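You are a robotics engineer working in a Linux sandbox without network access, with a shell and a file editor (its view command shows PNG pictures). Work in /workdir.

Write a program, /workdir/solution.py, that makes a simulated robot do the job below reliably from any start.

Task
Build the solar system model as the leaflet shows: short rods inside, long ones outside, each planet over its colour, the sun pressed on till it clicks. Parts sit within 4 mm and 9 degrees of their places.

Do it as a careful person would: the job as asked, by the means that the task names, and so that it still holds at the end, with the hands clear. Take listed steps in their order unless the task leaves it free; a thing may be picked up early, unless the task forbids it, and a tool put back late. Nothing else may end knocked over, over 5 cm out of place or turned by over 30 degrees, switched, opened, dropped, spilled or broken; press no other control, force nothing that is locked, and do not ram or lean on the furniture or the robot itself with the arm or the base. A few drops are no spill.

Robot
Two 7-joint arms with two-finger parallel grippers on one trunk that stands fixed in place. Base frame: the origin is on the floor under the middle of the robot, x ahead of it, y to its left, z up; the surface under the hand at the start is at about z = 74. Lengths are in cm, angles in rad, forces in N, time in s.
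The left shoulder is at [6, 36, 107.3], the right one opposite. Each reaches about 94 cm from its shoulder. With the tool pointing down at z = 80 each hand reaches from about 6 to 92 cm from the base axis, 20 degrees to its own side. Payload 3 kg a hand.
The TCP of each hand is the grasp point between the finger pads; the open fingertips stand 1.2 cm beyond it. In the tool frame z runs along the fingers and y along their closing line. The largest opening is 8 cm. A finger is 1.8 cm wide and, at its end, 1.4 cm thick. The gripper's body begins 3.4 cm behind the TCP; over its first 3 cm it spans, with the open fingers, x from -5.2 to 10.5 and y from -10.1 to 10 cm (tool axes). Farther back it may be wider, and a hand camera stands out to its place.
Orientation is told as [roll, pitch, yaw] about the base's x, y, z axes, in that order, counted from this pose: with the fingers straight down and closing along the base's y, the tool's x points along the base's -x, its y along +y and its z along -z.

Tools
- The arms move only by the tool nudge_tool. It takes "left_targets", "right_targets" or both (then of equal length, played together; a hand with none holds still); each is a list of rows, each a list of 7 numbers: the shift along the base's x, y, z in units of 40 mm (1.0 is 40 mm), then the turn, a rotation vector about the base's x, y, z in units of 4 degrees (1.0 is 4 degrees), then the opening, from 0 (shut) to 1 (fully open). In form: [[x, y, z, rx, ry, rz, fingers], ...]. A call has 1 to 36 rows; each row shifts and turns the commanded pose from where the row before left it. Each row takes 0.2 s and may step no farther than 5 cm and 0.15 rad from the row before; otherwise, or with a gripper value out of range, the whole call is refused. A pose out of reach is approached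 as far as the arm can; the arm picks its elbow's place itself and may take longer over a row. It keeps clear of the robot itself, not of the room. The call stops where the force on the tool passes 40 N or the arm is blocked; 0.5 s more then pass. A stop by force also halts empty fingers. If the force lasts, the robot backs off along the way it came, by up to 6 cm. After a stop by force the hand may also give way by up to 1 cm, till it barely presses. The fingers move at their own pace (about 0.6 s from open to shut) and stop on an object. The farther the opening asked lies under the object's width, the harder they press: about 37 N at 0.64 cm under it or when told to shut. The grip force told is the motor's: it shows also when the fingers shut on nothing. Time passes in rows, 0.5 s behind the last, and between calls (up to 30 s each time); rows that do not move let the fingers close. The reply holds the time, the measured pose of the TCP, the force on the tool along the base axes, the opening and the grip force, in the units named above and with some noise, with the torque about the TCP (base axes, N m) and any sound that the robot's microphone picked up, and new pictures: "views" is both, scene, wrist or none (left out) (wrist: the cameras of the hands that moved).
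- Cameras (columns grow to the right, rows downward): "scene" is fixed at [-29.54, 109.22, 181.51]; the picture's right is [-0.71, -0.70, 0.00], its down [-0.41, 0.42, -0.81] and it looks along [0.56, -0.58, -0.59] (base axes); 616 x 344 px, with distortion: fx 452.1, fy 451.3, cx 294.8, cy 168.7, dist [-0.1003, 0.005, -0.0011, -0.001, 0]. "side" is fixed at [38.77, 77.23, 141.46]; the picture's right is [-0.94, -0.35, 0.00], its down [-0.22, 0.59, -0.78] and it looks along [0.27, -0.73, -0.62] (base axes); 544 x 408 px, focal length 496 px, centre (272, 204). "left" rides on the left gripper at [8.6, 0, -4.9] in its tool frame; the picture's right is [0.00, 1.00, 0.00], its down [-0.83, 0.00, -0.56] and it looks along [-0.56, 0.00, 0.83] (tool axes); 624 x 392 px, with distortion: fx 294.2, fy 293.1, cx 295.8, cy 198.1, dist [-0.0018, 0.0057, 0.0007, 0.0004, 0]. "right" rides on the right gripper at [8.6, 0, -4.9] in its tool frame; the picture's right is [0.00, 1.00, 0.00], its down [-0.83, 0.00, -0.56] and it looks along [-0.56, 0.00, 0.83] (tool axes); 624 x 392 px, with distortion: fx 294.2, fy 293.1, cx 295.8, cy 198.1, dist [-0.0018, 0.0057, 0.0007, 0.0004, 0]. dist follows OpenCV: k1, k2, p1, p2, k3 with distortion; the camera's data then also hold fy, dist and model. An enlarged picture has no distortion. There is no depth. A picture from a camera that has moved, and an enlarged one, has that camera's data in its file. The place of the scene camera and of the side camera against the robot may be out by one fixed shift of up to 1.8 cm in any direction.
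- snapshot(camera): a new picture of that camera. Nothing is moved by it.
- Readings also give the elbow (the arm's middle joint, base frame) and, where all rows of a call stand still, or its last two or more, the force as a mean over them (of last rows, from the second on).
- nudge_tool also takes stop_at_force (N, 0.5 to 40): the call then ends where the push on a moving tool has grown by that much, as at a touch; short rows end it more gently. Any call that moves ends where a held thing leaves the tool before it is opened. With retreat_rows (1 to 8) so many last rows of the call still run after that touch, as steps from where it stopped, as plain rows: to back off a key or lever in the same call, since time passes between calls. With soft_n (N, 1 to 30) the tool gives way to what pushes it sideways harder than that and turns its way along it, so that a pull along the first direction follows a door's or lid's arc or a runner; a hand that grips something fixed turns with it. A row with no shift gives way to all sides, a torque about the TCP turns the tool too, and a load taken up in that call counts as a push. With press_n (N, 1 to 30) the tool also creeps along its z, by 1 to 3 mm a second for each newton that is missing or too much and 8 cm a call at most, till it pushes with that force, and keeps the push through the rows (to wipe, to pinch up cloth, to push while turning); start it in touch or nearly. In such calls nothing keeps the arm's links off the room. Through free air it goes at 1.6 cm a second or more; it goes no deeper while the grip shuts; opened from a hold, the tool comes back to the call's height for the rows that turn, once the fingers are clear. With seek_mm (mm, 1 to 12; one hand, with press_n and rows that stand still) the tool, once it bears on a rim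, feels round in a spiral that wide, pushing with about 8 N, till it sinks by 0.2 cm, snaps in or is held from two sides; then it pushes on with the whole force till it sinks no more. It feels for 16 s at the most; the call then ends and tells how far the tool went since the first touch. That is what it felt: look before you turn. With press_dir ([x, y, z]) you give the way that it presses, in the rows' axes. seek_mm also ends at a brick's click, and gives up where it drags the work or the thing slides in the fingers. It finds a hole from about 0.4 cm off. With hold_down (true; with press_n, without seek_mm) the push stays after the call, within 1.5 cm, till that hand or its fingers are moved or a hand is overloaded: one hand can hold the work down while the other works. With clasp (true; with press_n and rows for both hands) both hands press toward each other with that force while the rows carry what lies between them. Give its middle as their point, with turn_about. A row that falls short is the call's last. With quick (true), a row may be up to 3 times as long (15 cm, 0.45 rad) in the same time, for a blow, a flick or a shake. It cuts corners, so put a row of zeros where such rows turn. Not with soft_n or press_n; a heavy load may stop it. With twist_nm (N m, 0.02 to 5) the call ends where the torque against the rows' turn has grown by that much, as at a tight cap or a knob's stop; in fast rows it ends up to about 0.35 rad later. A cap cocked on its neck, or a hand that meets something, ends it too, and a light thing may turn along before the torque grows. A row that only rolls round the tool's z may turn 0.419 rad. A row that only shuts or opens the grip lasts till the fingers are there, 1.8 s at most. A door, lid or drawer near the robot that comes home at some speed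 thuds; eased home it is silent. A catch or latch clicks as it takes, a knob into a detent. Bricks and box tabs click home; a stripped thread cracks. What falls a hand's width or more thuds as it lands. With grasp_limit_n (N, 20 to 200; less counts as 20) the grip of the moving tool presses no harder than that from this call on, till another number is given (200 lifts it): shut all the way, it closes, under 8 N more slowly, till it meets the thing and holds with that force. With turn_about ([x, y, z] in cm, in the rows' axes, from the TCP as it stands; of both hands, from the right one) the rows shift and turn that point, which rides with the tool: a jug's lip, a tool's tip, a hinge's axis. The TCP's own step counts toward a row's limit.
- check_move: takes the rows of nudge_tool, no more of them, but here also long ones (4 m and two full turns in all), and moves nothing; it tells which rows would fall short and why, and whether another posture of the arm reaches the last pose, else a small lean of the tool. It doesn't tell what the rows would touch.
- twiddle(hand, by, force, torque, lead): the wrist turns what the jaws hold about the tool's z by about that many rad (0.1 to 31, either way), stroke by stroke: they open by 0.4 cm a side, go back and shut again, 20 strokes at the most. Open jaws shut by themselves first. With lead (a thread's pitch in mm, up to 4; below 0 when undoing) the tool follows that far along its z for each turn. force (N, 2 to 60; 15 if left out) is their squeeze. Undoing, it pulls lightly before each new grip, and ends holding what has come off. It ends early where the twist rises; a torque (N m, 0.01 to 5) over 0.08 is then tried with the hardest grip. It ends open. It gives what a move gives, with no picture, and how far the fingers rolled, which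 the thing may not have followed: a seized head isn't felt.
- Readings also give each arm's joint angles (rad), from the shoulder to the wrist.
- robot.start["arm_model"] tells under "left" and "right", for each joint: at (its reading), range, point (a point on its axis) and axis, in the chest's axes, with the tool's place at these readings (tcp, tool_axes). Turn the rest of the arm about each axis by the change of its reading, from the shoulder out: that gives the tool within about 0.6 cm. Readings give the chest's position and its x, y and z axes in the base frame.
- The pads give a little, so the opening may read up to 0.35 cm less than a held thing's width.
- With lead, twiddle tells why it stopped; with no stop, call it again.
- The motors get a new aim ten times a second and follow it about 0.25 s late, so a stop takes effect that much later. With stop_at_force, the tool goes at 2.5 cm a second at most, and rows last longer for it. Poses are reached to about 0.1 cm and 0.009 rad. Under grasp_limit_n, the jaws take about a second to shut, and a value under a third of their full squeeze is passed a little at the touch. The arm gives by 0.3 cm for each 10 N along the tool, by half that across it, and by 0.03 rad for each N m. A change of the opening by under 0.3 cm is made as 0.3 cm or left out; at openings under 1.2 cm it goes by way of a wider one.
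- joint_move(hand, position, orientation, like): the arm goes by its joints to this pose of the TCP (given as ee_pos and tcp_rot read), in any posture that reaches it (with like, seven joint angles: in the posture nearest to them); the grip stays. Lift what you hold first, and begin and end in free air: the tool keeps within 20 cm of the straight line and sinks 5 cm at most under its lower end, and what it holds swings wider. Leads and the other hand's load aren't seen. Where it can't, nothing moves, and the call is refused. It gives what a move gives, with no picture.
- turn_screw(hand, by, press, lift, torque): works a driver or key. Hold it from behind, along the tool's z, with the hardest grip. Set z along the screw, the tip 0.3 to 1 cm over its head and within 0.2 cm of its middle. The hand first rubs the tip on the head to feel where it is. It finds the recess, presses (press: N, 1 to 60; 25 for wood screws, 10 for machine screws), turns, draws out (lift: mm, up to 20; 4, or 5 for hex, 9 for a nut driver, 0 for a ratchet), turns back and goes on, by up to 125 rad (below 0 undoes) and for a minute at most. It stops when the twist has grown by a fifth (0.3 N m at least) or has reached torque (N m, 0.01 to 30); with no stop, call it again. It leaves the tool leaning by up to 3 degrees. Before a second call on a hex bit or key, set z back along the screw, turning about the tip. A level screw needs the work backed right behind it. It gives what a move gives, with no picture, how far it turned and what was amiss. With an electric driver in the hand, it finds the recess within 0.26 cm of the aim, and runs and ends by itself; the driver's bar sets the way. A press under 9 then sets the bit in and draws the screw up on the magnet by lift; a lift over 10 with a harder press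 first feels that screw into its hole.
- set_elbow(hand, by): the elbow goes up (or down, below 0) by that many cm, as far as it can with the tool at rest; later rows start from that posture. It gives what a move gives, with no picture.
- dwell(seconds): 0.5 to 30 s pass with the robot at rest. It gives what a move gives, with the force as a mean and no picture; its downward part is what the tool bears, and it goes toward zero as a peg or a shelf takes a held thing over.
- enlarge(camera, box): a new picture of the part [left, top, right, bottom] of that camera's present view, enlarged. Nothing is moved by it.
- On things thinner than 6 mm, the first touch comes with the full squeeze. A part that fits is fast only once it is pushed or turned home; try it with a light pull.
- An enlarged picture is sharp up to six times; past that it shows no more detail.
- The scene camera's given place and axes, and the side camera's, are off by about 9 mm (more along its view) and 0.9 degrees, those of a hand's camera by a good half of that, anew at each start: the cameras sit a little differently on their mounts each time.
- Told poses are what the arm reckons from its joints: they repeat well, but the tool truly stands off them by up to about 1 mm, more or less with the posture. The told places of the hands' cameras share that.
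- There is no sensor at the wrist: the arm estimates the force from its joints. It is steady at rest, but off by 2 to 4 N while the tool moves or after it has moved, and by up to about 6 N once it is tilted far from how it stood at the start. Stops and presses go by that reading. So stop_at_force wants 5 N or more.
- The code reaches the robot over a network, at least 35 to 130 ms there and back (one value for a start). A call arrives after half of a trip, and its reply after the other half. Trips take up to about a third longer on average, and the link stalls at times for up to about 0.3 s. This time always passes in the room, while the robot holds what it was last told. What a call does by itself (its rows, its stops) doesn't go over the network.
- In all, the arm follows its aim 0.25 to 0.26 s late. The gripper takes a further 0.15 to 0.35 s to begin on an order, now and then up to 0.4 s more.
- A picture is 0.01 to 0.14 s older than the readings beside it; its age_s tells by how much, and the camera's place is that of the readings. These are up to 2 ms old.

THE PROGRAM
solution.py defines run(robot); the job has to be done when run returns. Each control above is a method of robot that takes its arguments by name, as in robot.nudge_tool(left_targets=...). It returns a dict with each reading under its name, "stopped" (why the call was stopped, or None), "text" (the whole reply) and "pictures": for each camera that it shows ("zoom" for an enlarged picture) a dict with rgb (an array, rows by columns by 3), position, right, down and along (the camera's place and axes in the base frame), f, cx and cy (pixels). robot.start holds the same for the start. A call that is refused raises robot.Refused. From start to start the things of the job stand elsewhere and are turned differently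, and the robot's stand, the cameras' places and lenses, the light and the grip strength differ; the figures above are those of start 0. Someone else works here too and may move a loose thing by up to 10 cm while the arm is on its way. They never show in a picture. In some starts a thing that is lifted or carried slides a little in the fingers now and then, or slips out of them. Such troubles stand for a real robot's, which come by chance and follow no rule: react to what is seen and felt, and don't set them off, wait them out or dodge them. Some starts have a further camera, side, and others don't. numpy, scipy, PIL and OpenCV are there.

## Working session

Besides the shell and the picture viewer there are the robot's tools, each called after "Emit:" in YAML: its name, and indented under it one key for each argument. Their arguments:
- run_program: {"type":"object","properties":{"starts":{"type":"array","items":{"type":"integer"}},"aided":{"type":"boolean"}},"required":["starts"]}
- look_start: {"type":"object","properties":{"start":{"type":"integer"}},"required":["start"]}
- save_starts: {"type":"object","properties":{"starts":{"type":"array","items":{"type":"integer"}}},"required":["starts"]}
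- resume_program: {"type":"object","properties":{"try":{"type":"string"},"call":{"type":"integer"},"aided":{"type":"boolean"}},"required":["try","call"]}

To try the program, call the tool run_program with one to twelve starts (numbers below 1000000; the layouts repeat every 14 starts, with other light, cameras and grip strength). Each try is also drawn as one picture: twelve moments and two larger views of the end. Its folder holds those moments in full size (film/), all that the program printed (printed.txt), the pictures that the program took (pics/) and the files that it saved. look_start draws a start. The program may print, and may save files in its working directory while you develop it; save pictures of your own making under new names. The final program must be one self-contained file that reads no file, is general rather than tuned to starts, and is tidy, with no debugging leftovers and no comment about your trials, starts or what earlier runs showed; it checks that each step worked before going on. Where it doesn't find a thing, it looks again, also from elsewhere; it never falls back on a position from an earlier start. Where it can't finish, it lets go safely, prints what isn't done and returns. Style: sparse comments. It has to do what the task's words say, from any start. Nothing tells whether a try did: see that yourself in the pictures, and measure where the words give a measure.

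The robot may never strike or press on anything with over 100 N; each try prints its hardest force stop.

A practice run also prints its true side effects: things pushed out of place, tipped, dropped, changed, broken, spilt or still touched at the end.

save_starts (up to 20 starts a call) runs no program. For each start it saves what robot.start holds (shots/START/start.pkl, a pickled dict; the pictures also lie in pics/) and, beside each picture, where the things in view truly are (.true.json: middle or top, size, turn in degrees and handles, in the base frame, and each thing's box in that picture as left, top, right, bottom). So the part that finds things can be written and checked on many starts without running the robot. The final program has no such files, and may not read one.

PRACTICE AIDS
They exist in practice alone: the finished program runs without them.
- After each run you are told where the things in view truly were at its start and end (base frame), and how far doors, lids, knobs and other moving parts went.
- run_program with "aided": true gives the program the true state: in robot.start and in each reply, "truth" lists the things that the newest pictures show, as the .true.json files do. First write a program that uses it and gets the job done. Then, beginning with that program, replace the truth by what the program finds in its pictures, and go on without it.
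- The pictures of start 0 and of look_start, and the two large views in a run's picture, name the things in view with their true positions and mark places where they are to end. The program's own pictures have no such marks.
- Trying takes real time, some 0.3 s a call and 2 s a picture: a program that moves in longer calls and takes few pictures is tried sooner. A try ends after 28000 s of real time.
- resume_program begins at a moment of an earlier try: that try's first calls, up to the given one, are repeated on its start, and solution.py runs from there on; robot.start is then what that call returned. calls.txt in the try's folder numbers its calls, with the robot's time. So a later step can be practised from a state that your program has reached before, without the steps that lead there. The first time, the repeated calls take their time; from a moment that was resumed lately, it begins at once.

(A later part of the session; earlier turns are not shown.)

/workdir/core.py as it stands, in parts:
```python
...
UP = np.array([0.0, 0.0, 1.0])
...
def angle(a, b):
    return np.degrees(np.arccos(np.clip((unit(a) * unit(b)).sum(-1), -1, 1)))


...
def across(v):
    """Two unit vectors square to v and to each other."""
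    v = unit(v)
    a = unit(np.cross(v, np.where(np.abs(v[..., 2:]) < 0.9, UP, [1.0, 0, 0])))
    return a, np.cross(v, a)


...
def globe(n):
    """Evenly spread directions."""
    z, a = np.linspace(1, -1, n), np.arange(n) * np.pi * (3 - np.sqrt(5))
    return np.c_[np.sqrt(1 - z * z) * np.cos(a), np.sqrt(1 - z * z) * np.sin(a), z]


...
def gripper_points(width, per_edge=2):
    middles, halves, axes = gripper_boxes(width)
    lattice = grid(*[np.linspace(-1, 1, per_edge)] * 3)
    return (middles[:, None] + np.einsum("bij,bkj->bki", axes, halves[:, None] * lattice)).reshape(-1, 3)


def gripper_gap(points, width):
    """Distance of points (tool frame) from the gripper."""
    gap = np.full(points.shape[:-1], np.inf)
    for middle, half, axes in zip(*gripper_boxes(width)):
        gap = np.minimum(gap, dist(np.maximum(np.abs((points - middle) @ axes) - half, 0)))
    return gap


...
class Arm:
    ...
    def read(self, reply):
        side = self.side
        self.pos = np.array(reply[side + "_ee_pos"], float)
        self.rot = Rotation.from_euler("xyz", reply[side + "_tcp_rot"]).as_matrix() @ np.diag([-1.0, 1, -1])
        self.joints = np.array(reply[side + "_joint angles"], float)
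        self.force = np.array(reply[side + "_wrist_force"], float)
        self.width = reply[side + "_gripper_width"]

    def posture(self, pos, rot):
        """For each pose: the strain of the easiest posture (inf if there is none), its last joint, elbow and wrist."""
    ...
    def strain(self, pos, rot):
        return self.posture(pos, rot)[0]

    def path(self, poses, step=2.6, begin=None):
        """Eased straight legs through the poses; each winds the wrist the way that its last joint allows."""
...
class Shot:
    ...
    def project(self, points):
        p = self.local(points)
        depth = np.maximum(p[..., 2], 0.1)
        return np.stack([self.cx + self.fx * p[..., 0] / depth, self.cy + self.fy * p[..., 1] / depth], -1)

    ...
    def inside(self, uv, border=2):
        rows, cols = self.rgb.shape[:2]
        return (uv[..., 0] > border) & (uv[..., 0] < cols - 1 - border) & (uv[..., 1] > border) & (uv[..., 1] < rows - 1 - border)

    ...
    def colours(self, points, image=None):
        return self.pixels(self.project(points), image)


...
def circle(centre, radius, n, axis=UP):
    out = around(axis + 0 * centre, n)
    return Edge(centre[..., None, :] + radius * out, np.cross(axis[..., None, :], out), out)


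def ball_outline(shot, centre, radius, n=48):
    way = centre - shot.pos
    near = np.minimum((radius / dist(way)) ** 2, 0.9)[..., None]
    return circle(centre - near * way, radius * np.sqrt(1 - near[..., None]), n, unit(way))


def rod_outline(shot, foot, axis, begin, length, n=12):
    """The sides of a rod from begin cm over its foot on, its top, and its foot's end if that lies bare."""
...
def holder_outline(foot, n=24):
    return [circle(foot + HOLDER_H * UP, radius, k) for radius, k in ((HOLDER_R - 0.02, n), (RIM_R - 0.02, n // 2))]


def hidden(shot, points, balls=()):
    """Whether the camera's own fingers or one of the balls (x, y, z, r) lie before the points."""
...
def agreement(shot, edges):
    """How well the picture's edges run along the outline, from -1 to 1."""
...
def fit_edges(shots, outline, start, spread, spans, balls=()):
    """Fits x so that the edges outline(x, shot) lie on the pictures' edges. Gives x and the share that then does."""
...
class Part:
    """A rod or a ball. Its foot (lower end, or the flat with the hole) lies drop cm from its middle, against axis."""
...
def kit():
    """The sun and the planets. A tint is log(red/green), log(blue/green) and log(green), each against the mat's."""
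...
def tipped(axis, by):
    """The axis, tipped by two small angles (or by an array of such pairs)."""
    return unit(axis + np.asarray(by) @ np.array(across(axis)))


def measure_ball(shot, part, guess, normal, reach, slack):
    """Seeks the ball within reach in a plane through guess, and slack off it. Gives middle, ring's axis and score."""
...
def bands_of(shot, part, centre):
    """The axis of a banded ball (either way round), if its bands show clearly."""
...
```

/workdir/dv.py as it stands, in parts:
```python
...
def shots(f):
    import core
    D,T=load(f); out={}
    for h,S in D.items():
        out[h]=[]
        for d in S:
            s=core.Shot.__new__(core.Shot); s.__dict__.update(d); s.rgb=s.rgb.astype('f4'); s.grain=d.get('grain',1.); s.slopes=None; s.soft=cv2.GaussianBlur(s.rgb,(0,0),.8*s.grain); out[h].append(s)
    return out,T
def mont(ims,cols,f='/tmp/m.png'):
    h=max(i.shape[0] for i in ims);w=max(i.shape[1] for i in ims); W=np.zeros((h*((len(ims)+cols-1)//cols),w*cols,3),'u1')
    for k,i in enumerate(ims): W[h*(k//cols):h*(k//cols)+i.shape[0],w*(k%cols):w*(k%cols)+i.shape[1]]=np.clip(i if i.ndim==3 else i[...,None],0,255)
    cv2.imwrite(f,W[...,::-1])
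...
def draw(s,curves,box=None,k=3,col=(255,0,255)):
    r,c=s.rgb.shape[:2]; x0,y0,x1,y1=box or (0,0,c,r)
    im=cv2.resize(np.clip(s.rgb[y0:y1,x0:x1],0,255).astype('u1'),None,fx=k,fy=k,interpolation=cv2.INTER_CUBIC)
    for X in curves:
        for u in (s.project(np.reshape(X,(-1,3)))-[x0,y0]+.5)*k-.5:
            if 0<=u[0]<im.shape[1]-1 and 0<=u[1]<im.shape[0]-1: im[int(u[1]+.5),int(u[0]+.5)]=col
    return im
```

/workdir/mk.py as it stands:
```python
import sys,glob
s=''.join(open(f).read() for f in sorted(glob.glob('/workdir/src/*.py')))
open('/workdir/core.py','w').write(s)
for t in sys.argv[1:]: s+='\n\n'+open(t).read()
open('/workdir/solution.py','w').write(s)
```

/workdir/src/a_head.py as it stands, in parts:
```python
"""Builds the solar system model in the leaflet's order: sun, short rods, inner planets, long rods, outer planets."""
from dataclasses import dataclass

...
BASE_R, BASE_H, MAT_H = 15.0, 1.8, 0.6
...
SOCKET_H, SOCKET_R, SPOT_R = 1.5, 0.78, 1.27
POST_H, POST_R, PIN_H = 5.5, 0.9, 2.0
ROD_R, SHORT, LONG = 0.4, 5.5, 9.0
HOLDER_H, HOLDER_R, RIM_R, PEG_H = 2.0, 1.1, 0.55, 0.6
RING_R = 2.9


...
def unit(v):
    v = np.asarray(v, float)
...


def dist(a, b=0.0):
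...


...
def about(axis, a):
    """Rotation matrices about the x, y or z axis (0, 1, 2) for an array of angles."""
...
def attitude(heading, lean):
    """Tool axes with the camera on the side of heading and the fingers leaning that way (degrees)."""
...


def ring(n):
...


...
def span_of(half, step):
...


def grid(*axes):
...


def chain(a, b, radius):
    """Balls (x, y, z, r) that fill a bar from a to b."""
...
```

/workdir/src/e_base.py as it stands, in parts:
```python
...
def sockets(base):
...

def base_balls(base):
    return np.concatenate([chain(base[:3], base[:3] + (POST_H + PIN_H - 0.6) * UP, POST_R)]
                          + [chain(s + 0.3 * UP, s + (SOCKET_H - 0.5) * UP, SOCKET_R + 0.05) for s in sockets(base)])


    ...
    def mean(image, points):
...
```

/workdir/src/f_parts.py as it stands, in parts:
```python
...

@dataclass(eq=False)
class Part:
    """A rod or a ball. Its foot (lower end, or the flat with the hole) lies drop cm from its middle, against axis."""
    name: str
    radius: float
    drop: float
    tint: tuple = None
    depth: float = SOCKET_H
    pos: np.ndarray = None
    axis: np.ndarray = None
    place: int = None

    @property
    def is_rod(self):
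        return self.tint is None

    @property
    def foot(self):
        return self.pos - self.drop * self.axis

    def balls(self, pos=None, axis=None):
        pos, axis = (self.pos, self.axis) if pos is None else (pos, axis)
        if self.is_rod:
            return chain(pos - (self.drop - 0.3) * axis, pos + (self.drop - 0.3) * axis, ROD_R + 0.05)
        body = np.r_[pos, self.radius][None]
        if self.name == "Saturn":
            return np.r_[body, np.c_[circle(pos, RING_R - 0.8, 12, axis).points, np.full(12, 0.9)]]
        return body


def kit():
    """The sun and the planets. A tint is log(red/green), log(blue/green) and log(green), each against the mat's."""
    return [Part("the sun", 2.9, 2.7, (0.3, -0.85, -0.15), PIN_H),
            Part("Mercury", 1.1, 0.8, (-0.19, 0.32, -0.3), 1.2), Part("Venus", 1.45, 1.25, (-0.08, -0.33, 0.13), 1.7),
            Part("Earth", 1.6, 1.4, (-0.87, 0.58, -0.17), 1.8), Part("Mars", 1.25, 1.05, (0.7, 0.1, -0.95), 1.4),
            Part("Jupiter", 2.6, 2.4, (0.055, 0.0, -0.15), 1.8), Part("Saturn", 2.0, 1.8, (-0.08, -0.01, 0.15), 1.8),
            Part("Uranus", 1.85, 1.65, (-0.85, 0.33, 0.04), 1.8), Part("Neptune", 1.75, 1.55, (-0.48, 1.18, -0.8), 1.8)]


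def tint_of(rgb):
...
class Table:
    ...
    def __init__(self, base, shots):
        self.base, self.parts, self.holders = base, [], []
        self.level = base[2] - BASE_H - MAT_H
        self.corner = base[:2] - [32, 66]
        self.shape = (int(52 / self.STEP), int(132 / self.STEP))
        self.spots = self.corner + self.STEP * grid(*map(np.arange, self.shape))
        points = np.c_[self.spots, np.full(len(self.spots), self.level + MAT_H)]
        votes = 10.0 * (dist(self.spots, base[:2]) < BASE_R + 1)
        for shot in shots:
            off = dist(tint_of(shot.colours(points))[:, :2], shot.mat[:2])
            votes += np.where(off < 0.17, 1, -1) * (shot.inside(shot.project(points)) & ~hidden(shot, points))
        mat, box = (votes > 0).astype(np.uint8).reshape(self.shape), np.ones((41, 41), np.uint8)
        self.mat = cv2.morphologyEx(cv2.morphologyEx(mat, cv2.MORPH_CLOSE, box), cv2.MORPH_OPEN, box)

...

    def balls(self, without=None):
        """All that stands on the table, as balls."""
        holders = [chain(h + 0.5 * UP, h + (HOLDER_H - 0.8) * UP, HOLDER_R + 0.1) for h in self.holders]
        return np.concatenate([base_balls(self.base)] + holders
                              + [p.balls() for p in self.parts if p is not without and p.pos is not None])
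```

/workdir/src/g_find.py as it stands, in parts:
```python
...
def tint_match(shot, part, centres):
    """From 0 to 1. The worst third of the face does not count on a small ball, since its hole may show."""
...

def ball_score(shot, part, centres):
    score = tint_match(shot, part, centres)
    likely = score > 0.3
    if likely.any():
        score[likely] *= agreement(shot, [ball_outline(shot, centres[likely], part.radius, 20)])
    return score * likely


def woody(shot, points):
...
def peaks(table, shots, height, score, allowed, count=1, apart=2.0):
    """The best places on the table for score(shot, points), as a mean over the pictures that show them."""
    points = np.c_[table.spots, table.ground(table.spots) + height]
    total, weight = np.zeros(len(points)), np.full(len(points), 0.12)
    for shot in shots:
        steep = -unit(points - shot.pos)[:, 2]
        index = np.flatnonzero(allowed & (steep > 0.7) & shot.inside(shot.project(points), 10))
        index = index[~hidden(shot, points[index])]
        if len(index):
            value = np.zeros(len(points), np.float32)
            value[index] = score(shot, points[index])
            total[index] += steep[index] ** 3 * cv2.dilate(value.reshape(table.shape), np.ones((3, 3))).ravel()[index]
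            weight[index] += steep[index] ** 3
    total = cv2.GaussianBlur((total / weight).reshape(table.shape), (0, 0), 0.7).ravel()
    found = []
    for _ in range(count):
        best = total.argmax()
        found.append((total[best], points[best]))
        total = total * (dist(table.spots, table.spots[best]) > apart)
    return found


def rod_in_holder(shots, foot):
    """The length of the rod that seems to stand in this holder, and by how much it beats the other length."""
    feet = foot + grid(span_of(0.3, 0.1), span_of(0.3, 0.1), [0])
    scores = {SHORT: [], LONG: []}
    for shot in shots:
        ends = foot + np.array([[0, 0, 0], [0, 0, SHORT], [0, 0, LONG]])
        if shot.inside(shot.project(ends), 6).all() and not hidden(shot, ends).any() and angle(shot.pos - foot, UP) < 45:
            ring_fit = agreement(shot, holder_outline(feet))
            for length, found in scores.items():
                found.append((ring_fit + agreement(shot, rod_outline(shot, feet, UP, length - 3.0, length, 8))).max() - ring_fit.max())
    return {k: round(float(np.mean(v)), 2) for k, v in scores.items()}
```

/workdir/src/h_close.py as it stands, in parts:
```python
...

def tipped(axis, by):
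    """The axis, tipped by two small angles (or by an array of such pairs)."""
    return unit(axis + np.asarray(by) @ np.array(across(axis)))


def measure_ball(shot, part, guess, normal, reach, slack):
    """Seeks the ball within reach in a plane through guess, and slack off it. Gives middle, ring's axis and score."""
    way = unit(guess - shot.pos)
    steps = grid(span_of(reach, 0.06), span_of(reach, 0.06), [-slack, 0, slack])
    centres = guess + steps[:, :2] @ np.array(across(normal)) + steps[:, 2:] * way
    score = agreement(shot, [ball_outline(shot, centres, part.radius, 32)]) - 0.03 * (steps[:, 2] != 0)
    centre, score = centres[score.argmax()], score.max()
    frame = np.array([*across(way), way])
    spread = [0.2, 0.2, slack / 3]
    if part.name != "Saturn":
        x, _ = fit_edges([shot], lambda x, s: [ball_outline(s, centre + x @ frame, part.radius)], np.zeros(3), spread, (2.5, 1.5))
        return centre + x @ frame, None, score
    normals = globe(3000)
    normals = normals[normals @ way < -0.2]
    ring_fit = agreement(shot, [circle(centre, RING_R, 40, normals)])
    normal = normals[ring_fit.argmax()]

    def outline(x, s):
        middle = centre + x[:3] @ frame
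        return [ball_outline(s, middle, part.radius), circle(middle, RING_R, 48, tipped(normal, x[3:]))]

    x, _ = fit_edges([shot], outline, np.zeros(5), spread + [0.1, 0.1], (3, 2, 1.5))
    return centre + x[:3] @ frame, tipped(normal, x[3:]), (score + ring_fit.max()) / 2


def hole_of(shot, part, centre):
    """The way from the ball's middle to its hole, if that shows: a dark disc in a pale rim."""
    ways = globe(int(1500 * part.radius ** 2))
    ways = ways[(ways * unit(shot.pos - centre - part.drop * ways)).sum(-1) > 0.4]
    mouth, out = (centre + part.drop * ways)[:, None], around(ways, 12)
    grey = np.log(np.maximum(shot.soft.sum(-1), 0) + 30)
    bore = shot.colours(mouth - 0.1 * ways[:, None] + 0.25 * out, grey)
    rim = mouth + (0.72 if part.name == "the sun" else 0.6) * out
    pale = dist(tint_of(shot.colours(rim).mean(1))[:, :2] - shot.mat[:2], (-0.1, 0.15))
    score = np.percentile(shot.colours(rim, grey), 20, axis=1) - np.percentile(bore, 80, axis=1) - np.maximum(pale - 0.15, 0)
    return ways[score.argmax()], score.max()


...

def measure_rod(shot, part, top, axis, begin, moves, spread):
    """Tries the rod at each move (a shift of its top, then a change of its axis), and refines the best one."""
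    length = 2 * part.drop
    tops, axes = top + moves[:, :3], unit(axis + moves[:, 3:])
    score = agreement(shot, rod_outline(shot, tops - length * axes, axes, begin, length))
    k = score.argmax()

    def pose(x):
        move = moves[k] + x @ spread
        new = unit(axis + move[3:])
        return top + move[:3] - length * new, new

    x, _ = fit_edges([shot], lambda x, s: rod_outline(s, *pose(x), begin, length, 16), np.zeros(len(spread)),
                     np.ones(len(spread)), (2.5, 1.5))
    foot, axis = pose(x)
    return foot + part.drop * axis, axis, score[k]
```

View /tmp/m.png

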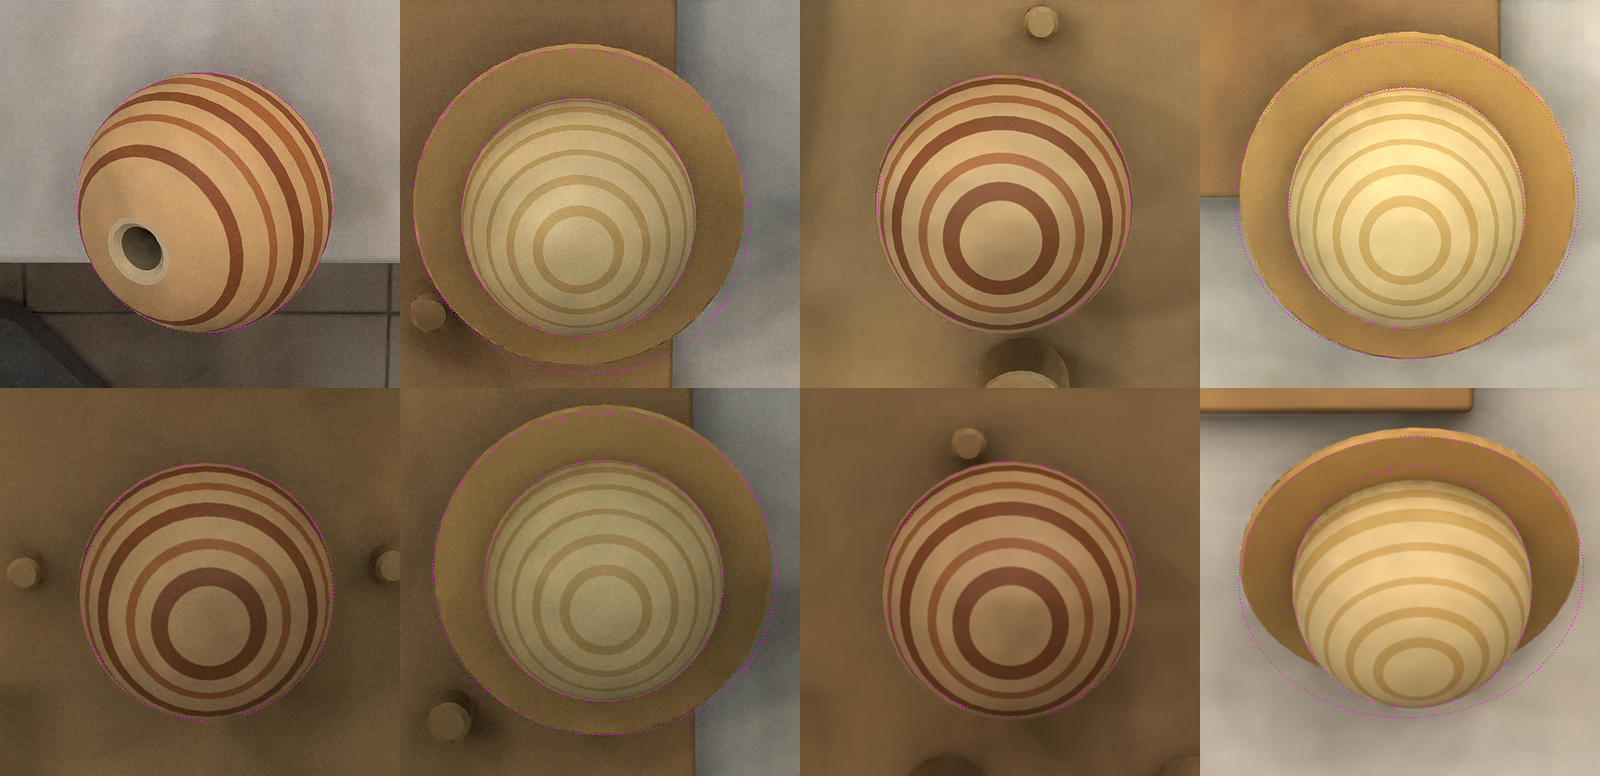

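```bash
cd /workdir && cat > /tmp/t.py <<'E'
import sys; sys.path.insert(0,'/workdir')
import dv,core,numpy as np,time
from core import *
ims=[]; K={p.name:p for p in kit()}; R={}
for f in('010_start6','010_start21','010_start11','010_start27'):
    S,T=dv.shots(f'runs/{f}/survey.pkl'); t=[t for t in T if t['name']=='ringed planet'][0]
    s=[s for s in S['rightz'] if s.name=='Saturn'][0]; p=K['Saturn']; q=Part('x',2,1.8,(0,0,0))
    c,_,sc=measure_ball(s,q,s.at-.1*UP,UP,1,.2); ax,_=bands_of(s,p,c); ax*=np.sign(ax[2])
    best=None
    N=globe(3000); N=N[angle(N,ax)<35]
    for off in np.arange(-1.2,.3,.1):
        for r in (2.8,2.85,2.9,2.95,3):
            for mode in(0,1):
                a=agreement(s,[circle(c+off*(N if mode else ax),r,40,N)]); k=a.argmax()
                if best is None or a[k]>best[0]: best=(a[k],off,r,mode,N[k])
    def ol(x,s): return [circle(c+x[0]*ax+x[4]*across(ax)[0]+x[5]*across(ax)[1],x[1],80,tipped(best[4],x[2:4]))]
    x,sh=fit_edges([s],ol,[best[1],best[2],0,0,0,0],[.3,.05,.1,.1,.001,.001],(4,2,1.5)); n=tipped(best[4],x[2:4])
    print(t['yaw'],t['size'],np.round(best[:4],2),x,sh,angle(n,ax),np.degrees(np.arctan2(n[1],n[0])))
    ims.append(dv.draw(s,[ol(x,s)[0].points],(110,0,510,388),1))
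    v=max(S['right'],key=lambda v:v.inside(v.project(c),30)*angle(v.pos-c,UP)); u=v.project(c).astype(int); ims.append(dv.draw(v,[],(max(u[0]-40,0),max(u[1]-38,0),u[0]+40,u[1]+38),5))
dv.mont(ims,4)
E
python3 /tmp/t.py
```

```text
165.0 [5.8, 5.5, 3.8] [ 0.94 -0.5   2.9   0.  ] [-0.509  2.915  0.038  0.022  0.    -0.   ] 0.8875 1.422027140623614 -141.6811623815894
150.0 [5.8, 5.5, 3.8] [ 0.98 -1.2   3.    0.  ] [-1.222  3.001 -0.043  0.003 -0.     0.   ] 0.95 31.097454376260167 -3.6046061419339117
-74.0 [5.8, 5.5, 3.8] [ 0.95 -0.5   2.9   1.  ] [-0.523  2.912 -0.005  0.005  0.    -0.   ] 0.9375 0.6845542686684604 -132.82179228076507
-104.0 [5.8, 5.5, 3.8] [ 0.85 -0.5   2.85  1.  ] [-0.456  2.88  -0.014  0.036 -0.    -0.   ] 0.3989527453600587 3.6586111284362834 -174.9594755791546
```

View /tmp/m.png

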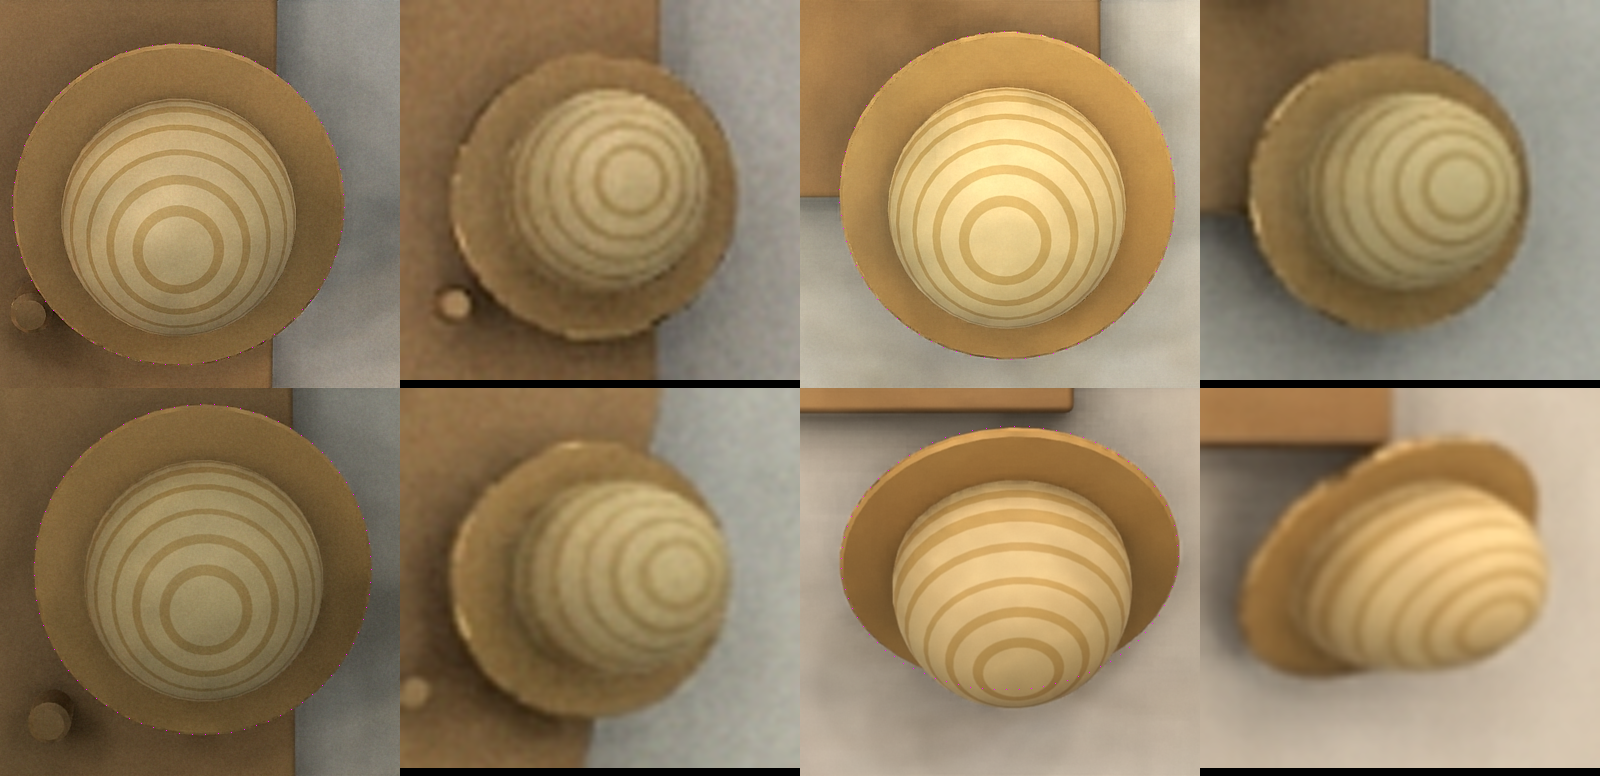

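```bash
cd /workdir
python3 - <<'E'
s=open('/workdir/src/a_head.py').read()
s=s.replace("RING_R = 2.9\n","RING_R, RING_DROP = 2.9, 0.55\n\n# The middle of the grooves in the finger pads, in the tool frame.\nPOCKET = np.array([0.0, 0.0, 0.33])\n")
open('/workdir/src/a_head.py','w').write(s)
s=open('/workdir/src/h_close.py').read()
a=s.index("def tipped"); b=s.index("def hole_of")
s=s[:a]+'''def measure_ball(shot, part, guess, normal, reach, slack):
    """Seeks the ball within reach in a plane through guess, and slack off it. Gives its middle and a score."""
    way = unit(guess - shot.pos)
    steps = grid(span_of(reach, 0.06), span_of(reach, 0.06), [-slack, 0, slack])
    centres = guess + steps[:, :2] @ np.array(across(normal)) + steps[:, 2:] * way
    score = agreement(shot, [ball_outline(shot, centres, part.radius, 32)]) - 0.03 * (steps[:, 2] != 0)
    centre, frame = centres[score.argmax()], np.array([*across(way), way])
    x, _ = fit_edges([shot], lambda x, s: [ball_outline(s, centre + x @ frame, part.radius)], np.zeros(3),
                     [0.2, 0.2, slack / 6], (2.5, 1.5))
    centre = centre + x @ frame
    return centre, score.max() * min(2 * tint_match(shot, part, centre[None])[0], 1)


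'''+s[b:]
s=s.replace('''def measure_rod(''','''def axis_of(shot, part, centre, believed):
    """The ball's axis as far as the picture tells it, else None."""
    hole, contrast = hole_of(shot, part, centre)
    axis = -hole if contrast > 0.35 else None
    if part.name in BANDED:
        pole, share = bands_of(shot, part, centre)
        if share > 0.5:
            facing = pole @ unit(shot.pos - centre)
            hint = axis if axis is not None else facing * pole if abs(facing) > 0.7 else believed
            axis = pole if pole @ hint > 0 else -pole
    return axis


def measure_rod(''')
open('/workdir/src/h_close.py','w').write(s)
s=open('/workdir/src/f_parts.py').read()
s=s.replace('''    place: int = None
''','''    spot: object = None
''').replace('''    def balls(self, pos=None''','''    @property
    def width(self):
        return 2 * (RING_R if self.name == "Saturn" else self.radius)

    @property
    def tilt(self):
        return angle(self.axis, UP)

    @property
    def grip(self):
        """How far up the axis from the middle the fingers take it."""
        return self.drop - 0.7 if self.is_rod else -RING_DROP if self.name == "Saturn" else 0.0

    def balls(self, pos=None''').replace("circle(pos, RING_R - 0.8, 12, axis).points, np.full(12, 0.9)","circle(pos - RING_DROP * axis, RING_R - 0.45, 20, axis).points, np.full(20, 0.5)")
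s=s.replace('''def kit():''','''@dataclass(eq=False)
class Spot:
    """Where a part can rest: a socket, holder, rod or pin with its top's middle, or a flat place."""
    kind: str
    top: np.ndarray
    index: int = None

    @property
    def on_base(self):
        return self.kind in ("socket", "rod", "pin")

    def nests(self, part):
        """A ball lies in the mouth of a socket or holder at any tilt."""
        return self.kind in ("socket", "holder") and not part.is_rod

    def depth(self, part):
        return 0.0 if self.nests(part) else {"socket": SOCKET_H, "holder": HOLDER_H, "flat": 0.0}.get(self.kind, part.depth)

    def seat(self, part):
        """The part's middle when it rests here."""
        return self.top + UP * (np.sqrt(part.radius ** 2 - RIM_R ** 2) if self.nests(part) else part.drop - self.depth(part))


BANDED = ("Jupiter", "Saturn", "Uranus", "Neptune")


def kit():''')
s=s.replace("self.base, self.parts, self.holders = base, [], []","""self.base, self.parts, self.holders, self.pegs = base, [], [], np.zeros((0, 4))
        self.pin = Spot("pin", base[:3] + (POST_H + PIN_H) * UP)
        self.sockets = [Spot("socket", foot + SOCKET_H * UP, k) for k, foot in enumerate(sockets(base))]
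        self.rods = [Spot("rod", foot + (SHORT if k < 4 else LONG) * UP, k) for k, foot in enumerate(sockets(base))]""")
s=s.replace("self.spots","self.cells")
a=s.index('    def balls(self, without')
s=s[:a]+'''    def balls(self, without=None):
        """All that stands on the table, as balls."""
        holders = [chain(h.top - 0.9 * UP, h.top - 1.5 * UP, HOLDER_R + 0.15) for h in self.holders]
        parts = [p.balls() for p in self.parts if p is not without and p.pos is not None]
        return np.concatenate([base_balls(self.base), self.pegs] + holders + parts)

    def part_at(self, spot):
        return next((p for p in self.parts if p.spot is spot), None)

    def move_base(self, base):
        for spot in [self.pin] + self.sockets + self.rods:
            spot.top = with_base(spot.top, self.base, base)
        for part in self.parts:
            if part.spot and part.spot.on_base:
                part.pos = part.spot.seat(part)
        self.base = base

    def flat_spots(self, part, near, count):
        """Free places well inside the mat or the plate, the nearest first."""
        cells = grid(*(c + np.arange(0, n * self.STEP, 1.5) for c, n in zip(self.corner, self.shape)))
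        ground = self.ground(cells)
        even = (self.ground(cells[:, None] + 3.0 * ring(12)[:, :2]) == ground[:, None]).all(1)
        points = np.c_[cells, ground][even & (ground > self.level) & (cells[:, 0] < self.base[0] + 6)]
        balls = self.balls(part)
        free = (dist(points[:, None, :2], balls[:, :2]) - balls[:, 3]).min(1) - part.width / 2
        cost = dist(points[:, :2], near[:2]) + 60 / np.maximum(free, 0.01) + 1e3 * (free < 1.5)
        spots = []
        while len(spots) < count and cost.min() < 1e3:
            spots.append(Spot("flat", points[cost.argmin()]))
            cost += 1e3 * (dist(points, spots[-1].top) < 6)
        return spots
'''
open('/workdir/src/f_parts.py','w').write(s)
s=open('/workdir/src/e_base.py').read()
s=s.replace('''def base_balls(''','''def with_base(point, old, new):
    """Where a point of the base lies if the base is at new instead of old."""
    return new[:3] + about(2, new[3] - old[3]) @ (point - old[:3])


def base_balls(''')
open('/workdir/src/e_base.py','w').write(s)
s=open('/workdir/src/g_find.py').read()
s=s.replace("table.spots","table.cells")
a=s.index("def rod_in_holder")
s=s[:a]+'''def standing_rod(shots, foot, held_in):
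    """The length of the rod that stands at foot (0 for none), and how well it shows."""
    feet = foot + grid(span_of(0.3, 0.1), span_of(0.3, 0.1), [0])
    ends = foot + np.outer([0, SHORT, LONG], UP)
    scores = []
    for shot in shots:
        if shot.inside(shot.project(ends), 6).all() and not hidden(shot, ends).any() and angle(shot.pos - foot, UP) < 45:
            holder = agreement(shot, holder_outline(feet)) if held_in else np.zeros(1)
            scores.append([(holder + agreement(shot, rod_outline(shot, feet, UP, length - 3.0, length, 8))).max() - holder.max()
                           for length in (SHORT, LONG)])
    short, long = np.mean(scores or [[0, 0]], 0)
    return (LONG, long) if long > max(0.3, 0.7 * short) else (SHORT, short) if short > 0.2 else (0, 0.0)
'''
s=s.replace('''def ball_score(shot, part, centres):
    score = tint_match(shot, part, centres)
    likely = score > 0.3
''','''def ball_score(shot, part, centres):
    rim = tint_of(shot.colours(centres[:, None] + 0.75 * part.radius * ring(3)))[..., :2] - shot.mat[:2]
    likely = dist(rim, part.tint[:2]).min(1) < 0.15 + 0.4 * dist(part.tint[:2])
    score = np.zeros(len(centres))
    if likely.any():
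        score[likely] = tint_match(shot, part, centres[likely])
    likely = score > 0.3
''')
open('/workdir/src/g_find.py','w').write(s)
E
cat > src/i_plan.py <<'E'


# ---------------------------------------------------------------- choosing a hand and how it leans

HEADINGS, LEANS = grid(np.arange(-180, 180, 7.5), np.arange(-35, 56, 5.0)).T
ATTITUDES = attitude(HEADINGS, LEANS)
LOOK_HEIGHT = 4.5


def clearance(table, pos, rot, width, balls):
    """For each pose, the gripper's least distance from the balls, the ground and the leaflet behind the base."""
    rim = np.c_[table.base[:3] - 0.9 * UP + (BASE_R - 0.8) * ring(72), np.full(72, 0.9)]
    balls = np.r_[balls, rim]
    balls = balls[dist(balls[:, None, :3], pos[::4]).min(1) < 20]
    local = (balls[:, :3] - pos[:, None]) @ rot
    gap = (gripper_gap(local, width) - balls[:, 3]).min(1, initial=9)
    own = gripper_points(width, 3)
    points = pos[:, None] + own @ rot.transpose(0, 2, 1)
    over = points[..., 2] - table.ground(points) + np.where(own[:, 2] > -2.3, 2.0, -0.2)
    before = table.base[0] + BASE_R + 2 + 0.3 * (points[..., 2] - table.level) - points[..., 0]
    return np.minimum(gap, np.minimum(over, before).min(1))


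def tips_lift(table, pos, rot, width, floor=-np.inf):
    """How much higher the tool has to be for its fingertips to stay off the ground."""
    tips = grid([-0.85, 0.85], np.outer([-1, 1], [width / 2 - 0.8, width / 2 + 1.4]).ravel(), [1.17])
    tips = pos[..., None, :] + tips @ np.swapaxes(rot, -1, -2)
    return np.maximum(np.maximum(table.ground(tips), floor) + 0.15 - tips[..., 2], 0).max(-1)


def nest_floor(part, middle):
    return -np.inf if part.is_rod else middle[2] - part.radius + 0.1


@dataclass
class Plan:
    cost: float
    arm: Arm
    part: Part
    spot: Spot
    take: np.ndarray
    leave: np.ndarray
    early: float


class Planner:
    """Weighs the attitudes of each hand for taking a part and for leaving it at a spot."""

    def __init__(self, table, arms, shunned):
        self.table, self.arms, self.shunned, self.known = table, arms, shunned, {}

    def costs(self, arm, part, point, floor, opening, rise):
        """The cost of each attitude with the pads at point, for a hand that comes straight down."""
        key = (arm.side, part, opening, *np.round(point, 2))
        if key not in self.known:
            pos = point - ATTITUDES @ POCKET
            lift = tips_lift(self.table, pos, ATTITUDES, opening, floor)
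            pos = pos + lift[:, None] * UP
            cost = arm.strain(pos, ATTITUDES) + 4 * lift ** 2 + np.where(lift > (1.0 if part.is_rod else 0.8), np.inf, 0)
            ok = np.isfinite(cost)
            if ok.any():
                balls = self.table.balls(part)
                others = balls[dist(balls[:, :2], point[:2]) > 0.45]
                wrist = arm.posture(pos[ok], ATTITUDES[ok])[3]
                gap = (dist(wrist[:, None], balls[:, :3]) - balls[:, 3]).min(1) - 7
                for height in np.linspace(0, rise, 4):
                    gap = np.minimum(gap, clearance(self.table, pos[ok] + height * UP, ATTITUDES[ok], opening, others))
                cost[ok] += np.where(gap > 0.2, 2.5 / np.maximum(gap, 0.2) ** 1.3, np.inf)
            self.known[key] = cost + ((LEANS - 25) / 35) ** 2
        return self.known[key]

    def take_costs(self, arm, part, pos, axis):
        cost = self.costs(arm, part, pos + part.grip * axis, nest_floor(part, pos), part.width + 1.3, LOOK_HEIGHT).copy()
        if part.is_rod or part.name == "Saturn":
            cost[np.abs(ATTITUDES[:, :, 1] @ axis) > 0.08] = np.inf
        if part.is_rod:
            cost[ATTITUDES[:, :, 2] @ axis > -0.25] = np.inf
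        for side, place, rot in self.shunned:
            if side == arm.side and dist(place, pos) < 1:
                cost += 6 * (np.einsum("nij,ij->n", ATTITUDES, rot) > 2.8)
        return cost

    def leave_costs(self, arm, part, spot):
        """Also how far over its seat the part is let go: a crowded place is left early, once the part is guided."""
        seat, depth = spot.seat(part), spot.depth(part)
        choices = np.array([0.15, depth - 0.6] if depth > 1 and spot.kind != "pin" else [0.0])
        cost = np.array([self.costs(arm, part, seat + (part.grip + early) * UP, nest_floor(part, seat), part.width + 0.6,
                                    LOOK_HEIGHT) + 1.5 * (early > 0.2) for early in choices])
        return cost.min(0), choices[cost.argmin(0)]

    def plans(self, part, spot, pos=None, axis=None):
        """The best plan of each hand for each lean, from where the part is or from the pose given."""
        pos, axis = (part.pos, part.axis) if pos is None else (pos, axis)
        found = []
        for arm in self.arms:
            if max(dist(pos, arm.shoulder), dist(spot.top, arm.shoulder)) > 96:
                continue
            take, (leave, early) = self.take_costs(arm, part, pos, axis), self.leave_costs(arm, part, spot)
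            i, j = np.flatnonzero(np.isfinite(take)), np.flatnonzero(np.isfinite(leave))
            tilt = np.degrees(np.arccos(np.clip((axis @ ATTITUDES[i]) @ ATTITUDES[j, 2].T, -1, 1)))
            rim = np.degrees(np.arccos(min(part.drop / part.radius, 1)))
            if spot.nests(part):
                least = 68 if part.name == "Saturn" else rim + np.degrees(np.arcsin(RIM_R / part.radius)) + 6
                extra = np.where((tilt > least) & (tilt < angle(axis, UP) - 20), np.maximum(tilt - 60, 0) / 5, np.inf)
            else:
                extra = np.where(tilt < (0.5 * rim if spot.kind == "flat" else 4.5), tilt / 2.5, np.inf)
            swung = (HEADINGS[i, None] - HEADINGS[j] + 180) % 360 - 180
            total = take[i, None] + leave[j] + extra + (swung / 150) ** 2 + dist(pos, spot.top) / 12
            for lean in np.unique(LEANS[i]) if len(j) else ():
                rows = np.flatnonzero(LEANS[i] == lean)
                row, col = np.unravel_index(total[rows].argmin(), (len(rows), len(j)))
                found.append(Plan(total[rows[row], col], arm, part, spot, ATTITUDES[i[rows[row]]], ATTITUDES[j[col]], early[j[col]]))
        return [plan for plan in found if np.isfinite(plan.cost)]

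    def stations(self, part, near, flat):
        if flat:
            return self.table.flat_spots(part, near, 5)
        free = [s for s in self.table.holders + self.table.sockets if self.table.part_at(s) in (None, part)]
        return sorted(free, key=lambda s: dist(s.top, near))[:5]

    def next_moves(self, parts, goal):
        """Moves that bring one of the parts to the goal, or on its way there; the best first."""
        moves = [m for p in parts if p.is_rod or p.tilt < 6 for m in self.plans(p, goal)]
        if min((m.cost for m in moves), default=np.inf) > 20:
            part = min(parts, key=lambda p: dist(p.pos, goal.top) + p.tilt)
            middle = np.r_[self.table.base[0] - 12, 0.3 * self.table.base[1], self.table.base[2]]
            flat = not part.is_rod
            spots = self.stations(part, middle, flat) + (self.stations(part, part.pos, flat) if part.tilt > 6 else [])
            for spot in spots:
                if spot is not goal and (part.tilt > 6 or dist(spot.seat(part), part.pos) > 1):
                    first = self.plans(part, spot)
                    then = min((m.cost for m in self.plans(part, goal, spot.seat(part), UP)), default=40) if first else 0
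                    moves += [replace(m, cost=m.cost + then + 3) for m in first if then < 40 or part.tilt > 6]
            if flat and part.tilt > 60:
                moves += [replace(m, cost=m.cost + 30) for s in self.stations(part, part.pos, False) for m in self.plans(part, s)]
        return sorted(moves, key=lambda m: m.cost)
E
sed -i 's/from dataclasses import dataclass/from dataclasses import dataclass, replace/' src/a_head.py
python3 mk.py; python3 -c "import core"; cat runs/008_start0/printed.txt | cut -c1-260 | tail -30
```

```text
over 47.3 [77.72, 13.59, 83.53] [0.4, 0.5, 0.0] 0.7 
[([68.5, 44.5, 77.3], 0), ([68.5, 38.7, 77.3], 0), ([68.5, 32.9, 77.3], 0), ([77.9, 13.4, 81.2], 1)]
down 49.2 [77.73, 13.62, 82.97] [0.2, -1.0, 0.7] 0.7 ["stopped in row 6 (left hand): the force on the tool changed by as much as was asked; the commanded pose now lies on the row's line, as far along as th"]
[([68.5, 44.5, 77.3], 0), ([68.5, 38.7, 77.3], 0), ([68.5, 32.9, 77.3], 0), ([77.9, 13.4, 80.7], 0)]
open 50.4 [77.73, 13.62, 82.97] [0.4, -1.2, 0.6] 2.4 
[([68.5, 44.5, 77.3], 0), ([68.5, 38.7, 77.3], 0), ([68.5, 32.9, 77.3], 0), ([77.8, 13.6, 79.1], 0)]
close 58.3 [76.53, 42.48, 76.22] [0.5, -0.1, 1.1] 3.04 
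lift 60.7 [76.44, 42.47, 88.17] [0.6, -0.1, 0.3] 3.04 
[([76.5, 42.4, 88.3], 3)]
over 64.4 [77.73, 13.54, 83.99] [1.1, 0.3, 1.3] 3.04 
[([77.8, 13.4, 84.1], 3)]
down 68.6 [77.81, 13.63, 81.42] [3.0, 2.0, 3.0] 3.04 ["stopped in row 18 (left hand): the force on the tool changed by as much as was asked; the commanded pose now lies on the row's line, as far along as t"]
[([77.8, 13.5, 81.5], 3)]
push 69.4 [77.78, 13.6, 81.4] [3.4, 2.7, 4.9] 3.04 
push 70.2 [77.79, 13.59, 81.39] [3.3, 2.9, 6.5] 3.04 
push 70.9 [77.84, 13.6, 81.38] [2.9, 2.9, 9.7] 3.04 
push 71.7 [77.83, 13.62, 81.37] [3.3, 2.4, 11.1] 3.04 
SHORT [77.83761636 13.57107971 80.82      ] [77.81 13.64 81.42]
open 73.7 [77.81, 13.64, 81.42] [1.8, 1.0, 1.0] 4.84 
SHORT [77.81 13.64 89.42] [77.69 13.63 88.73]
[([77.8, 13.6, 81.6], 0)]
close 81.3 [56.24, 35.02, 75.81] [-0.5, -1.5, 1.7] 2.34 
lift 82.5 [56.27, 35.01, 79.87] [0.4, -1.2, 0.8] 2.34 
[([56.3, 34.9, 79.3], 1)]
down 90.7 [59.1, 35.01, 75.47] [0.2, 1.8, 5.5] 2.34 
[([59.7, 35.0, 75.3], 65)]
open 92.3 [59.1, 35.0, 75.47] [0.5, 1.7, 0.3] 4.84 
[([56.3, 34.0, 75.2], 125)]
[([57.9, 34.3, 75.1], 154)]
[([57.9, 34.3, 75.1], 154)]
```

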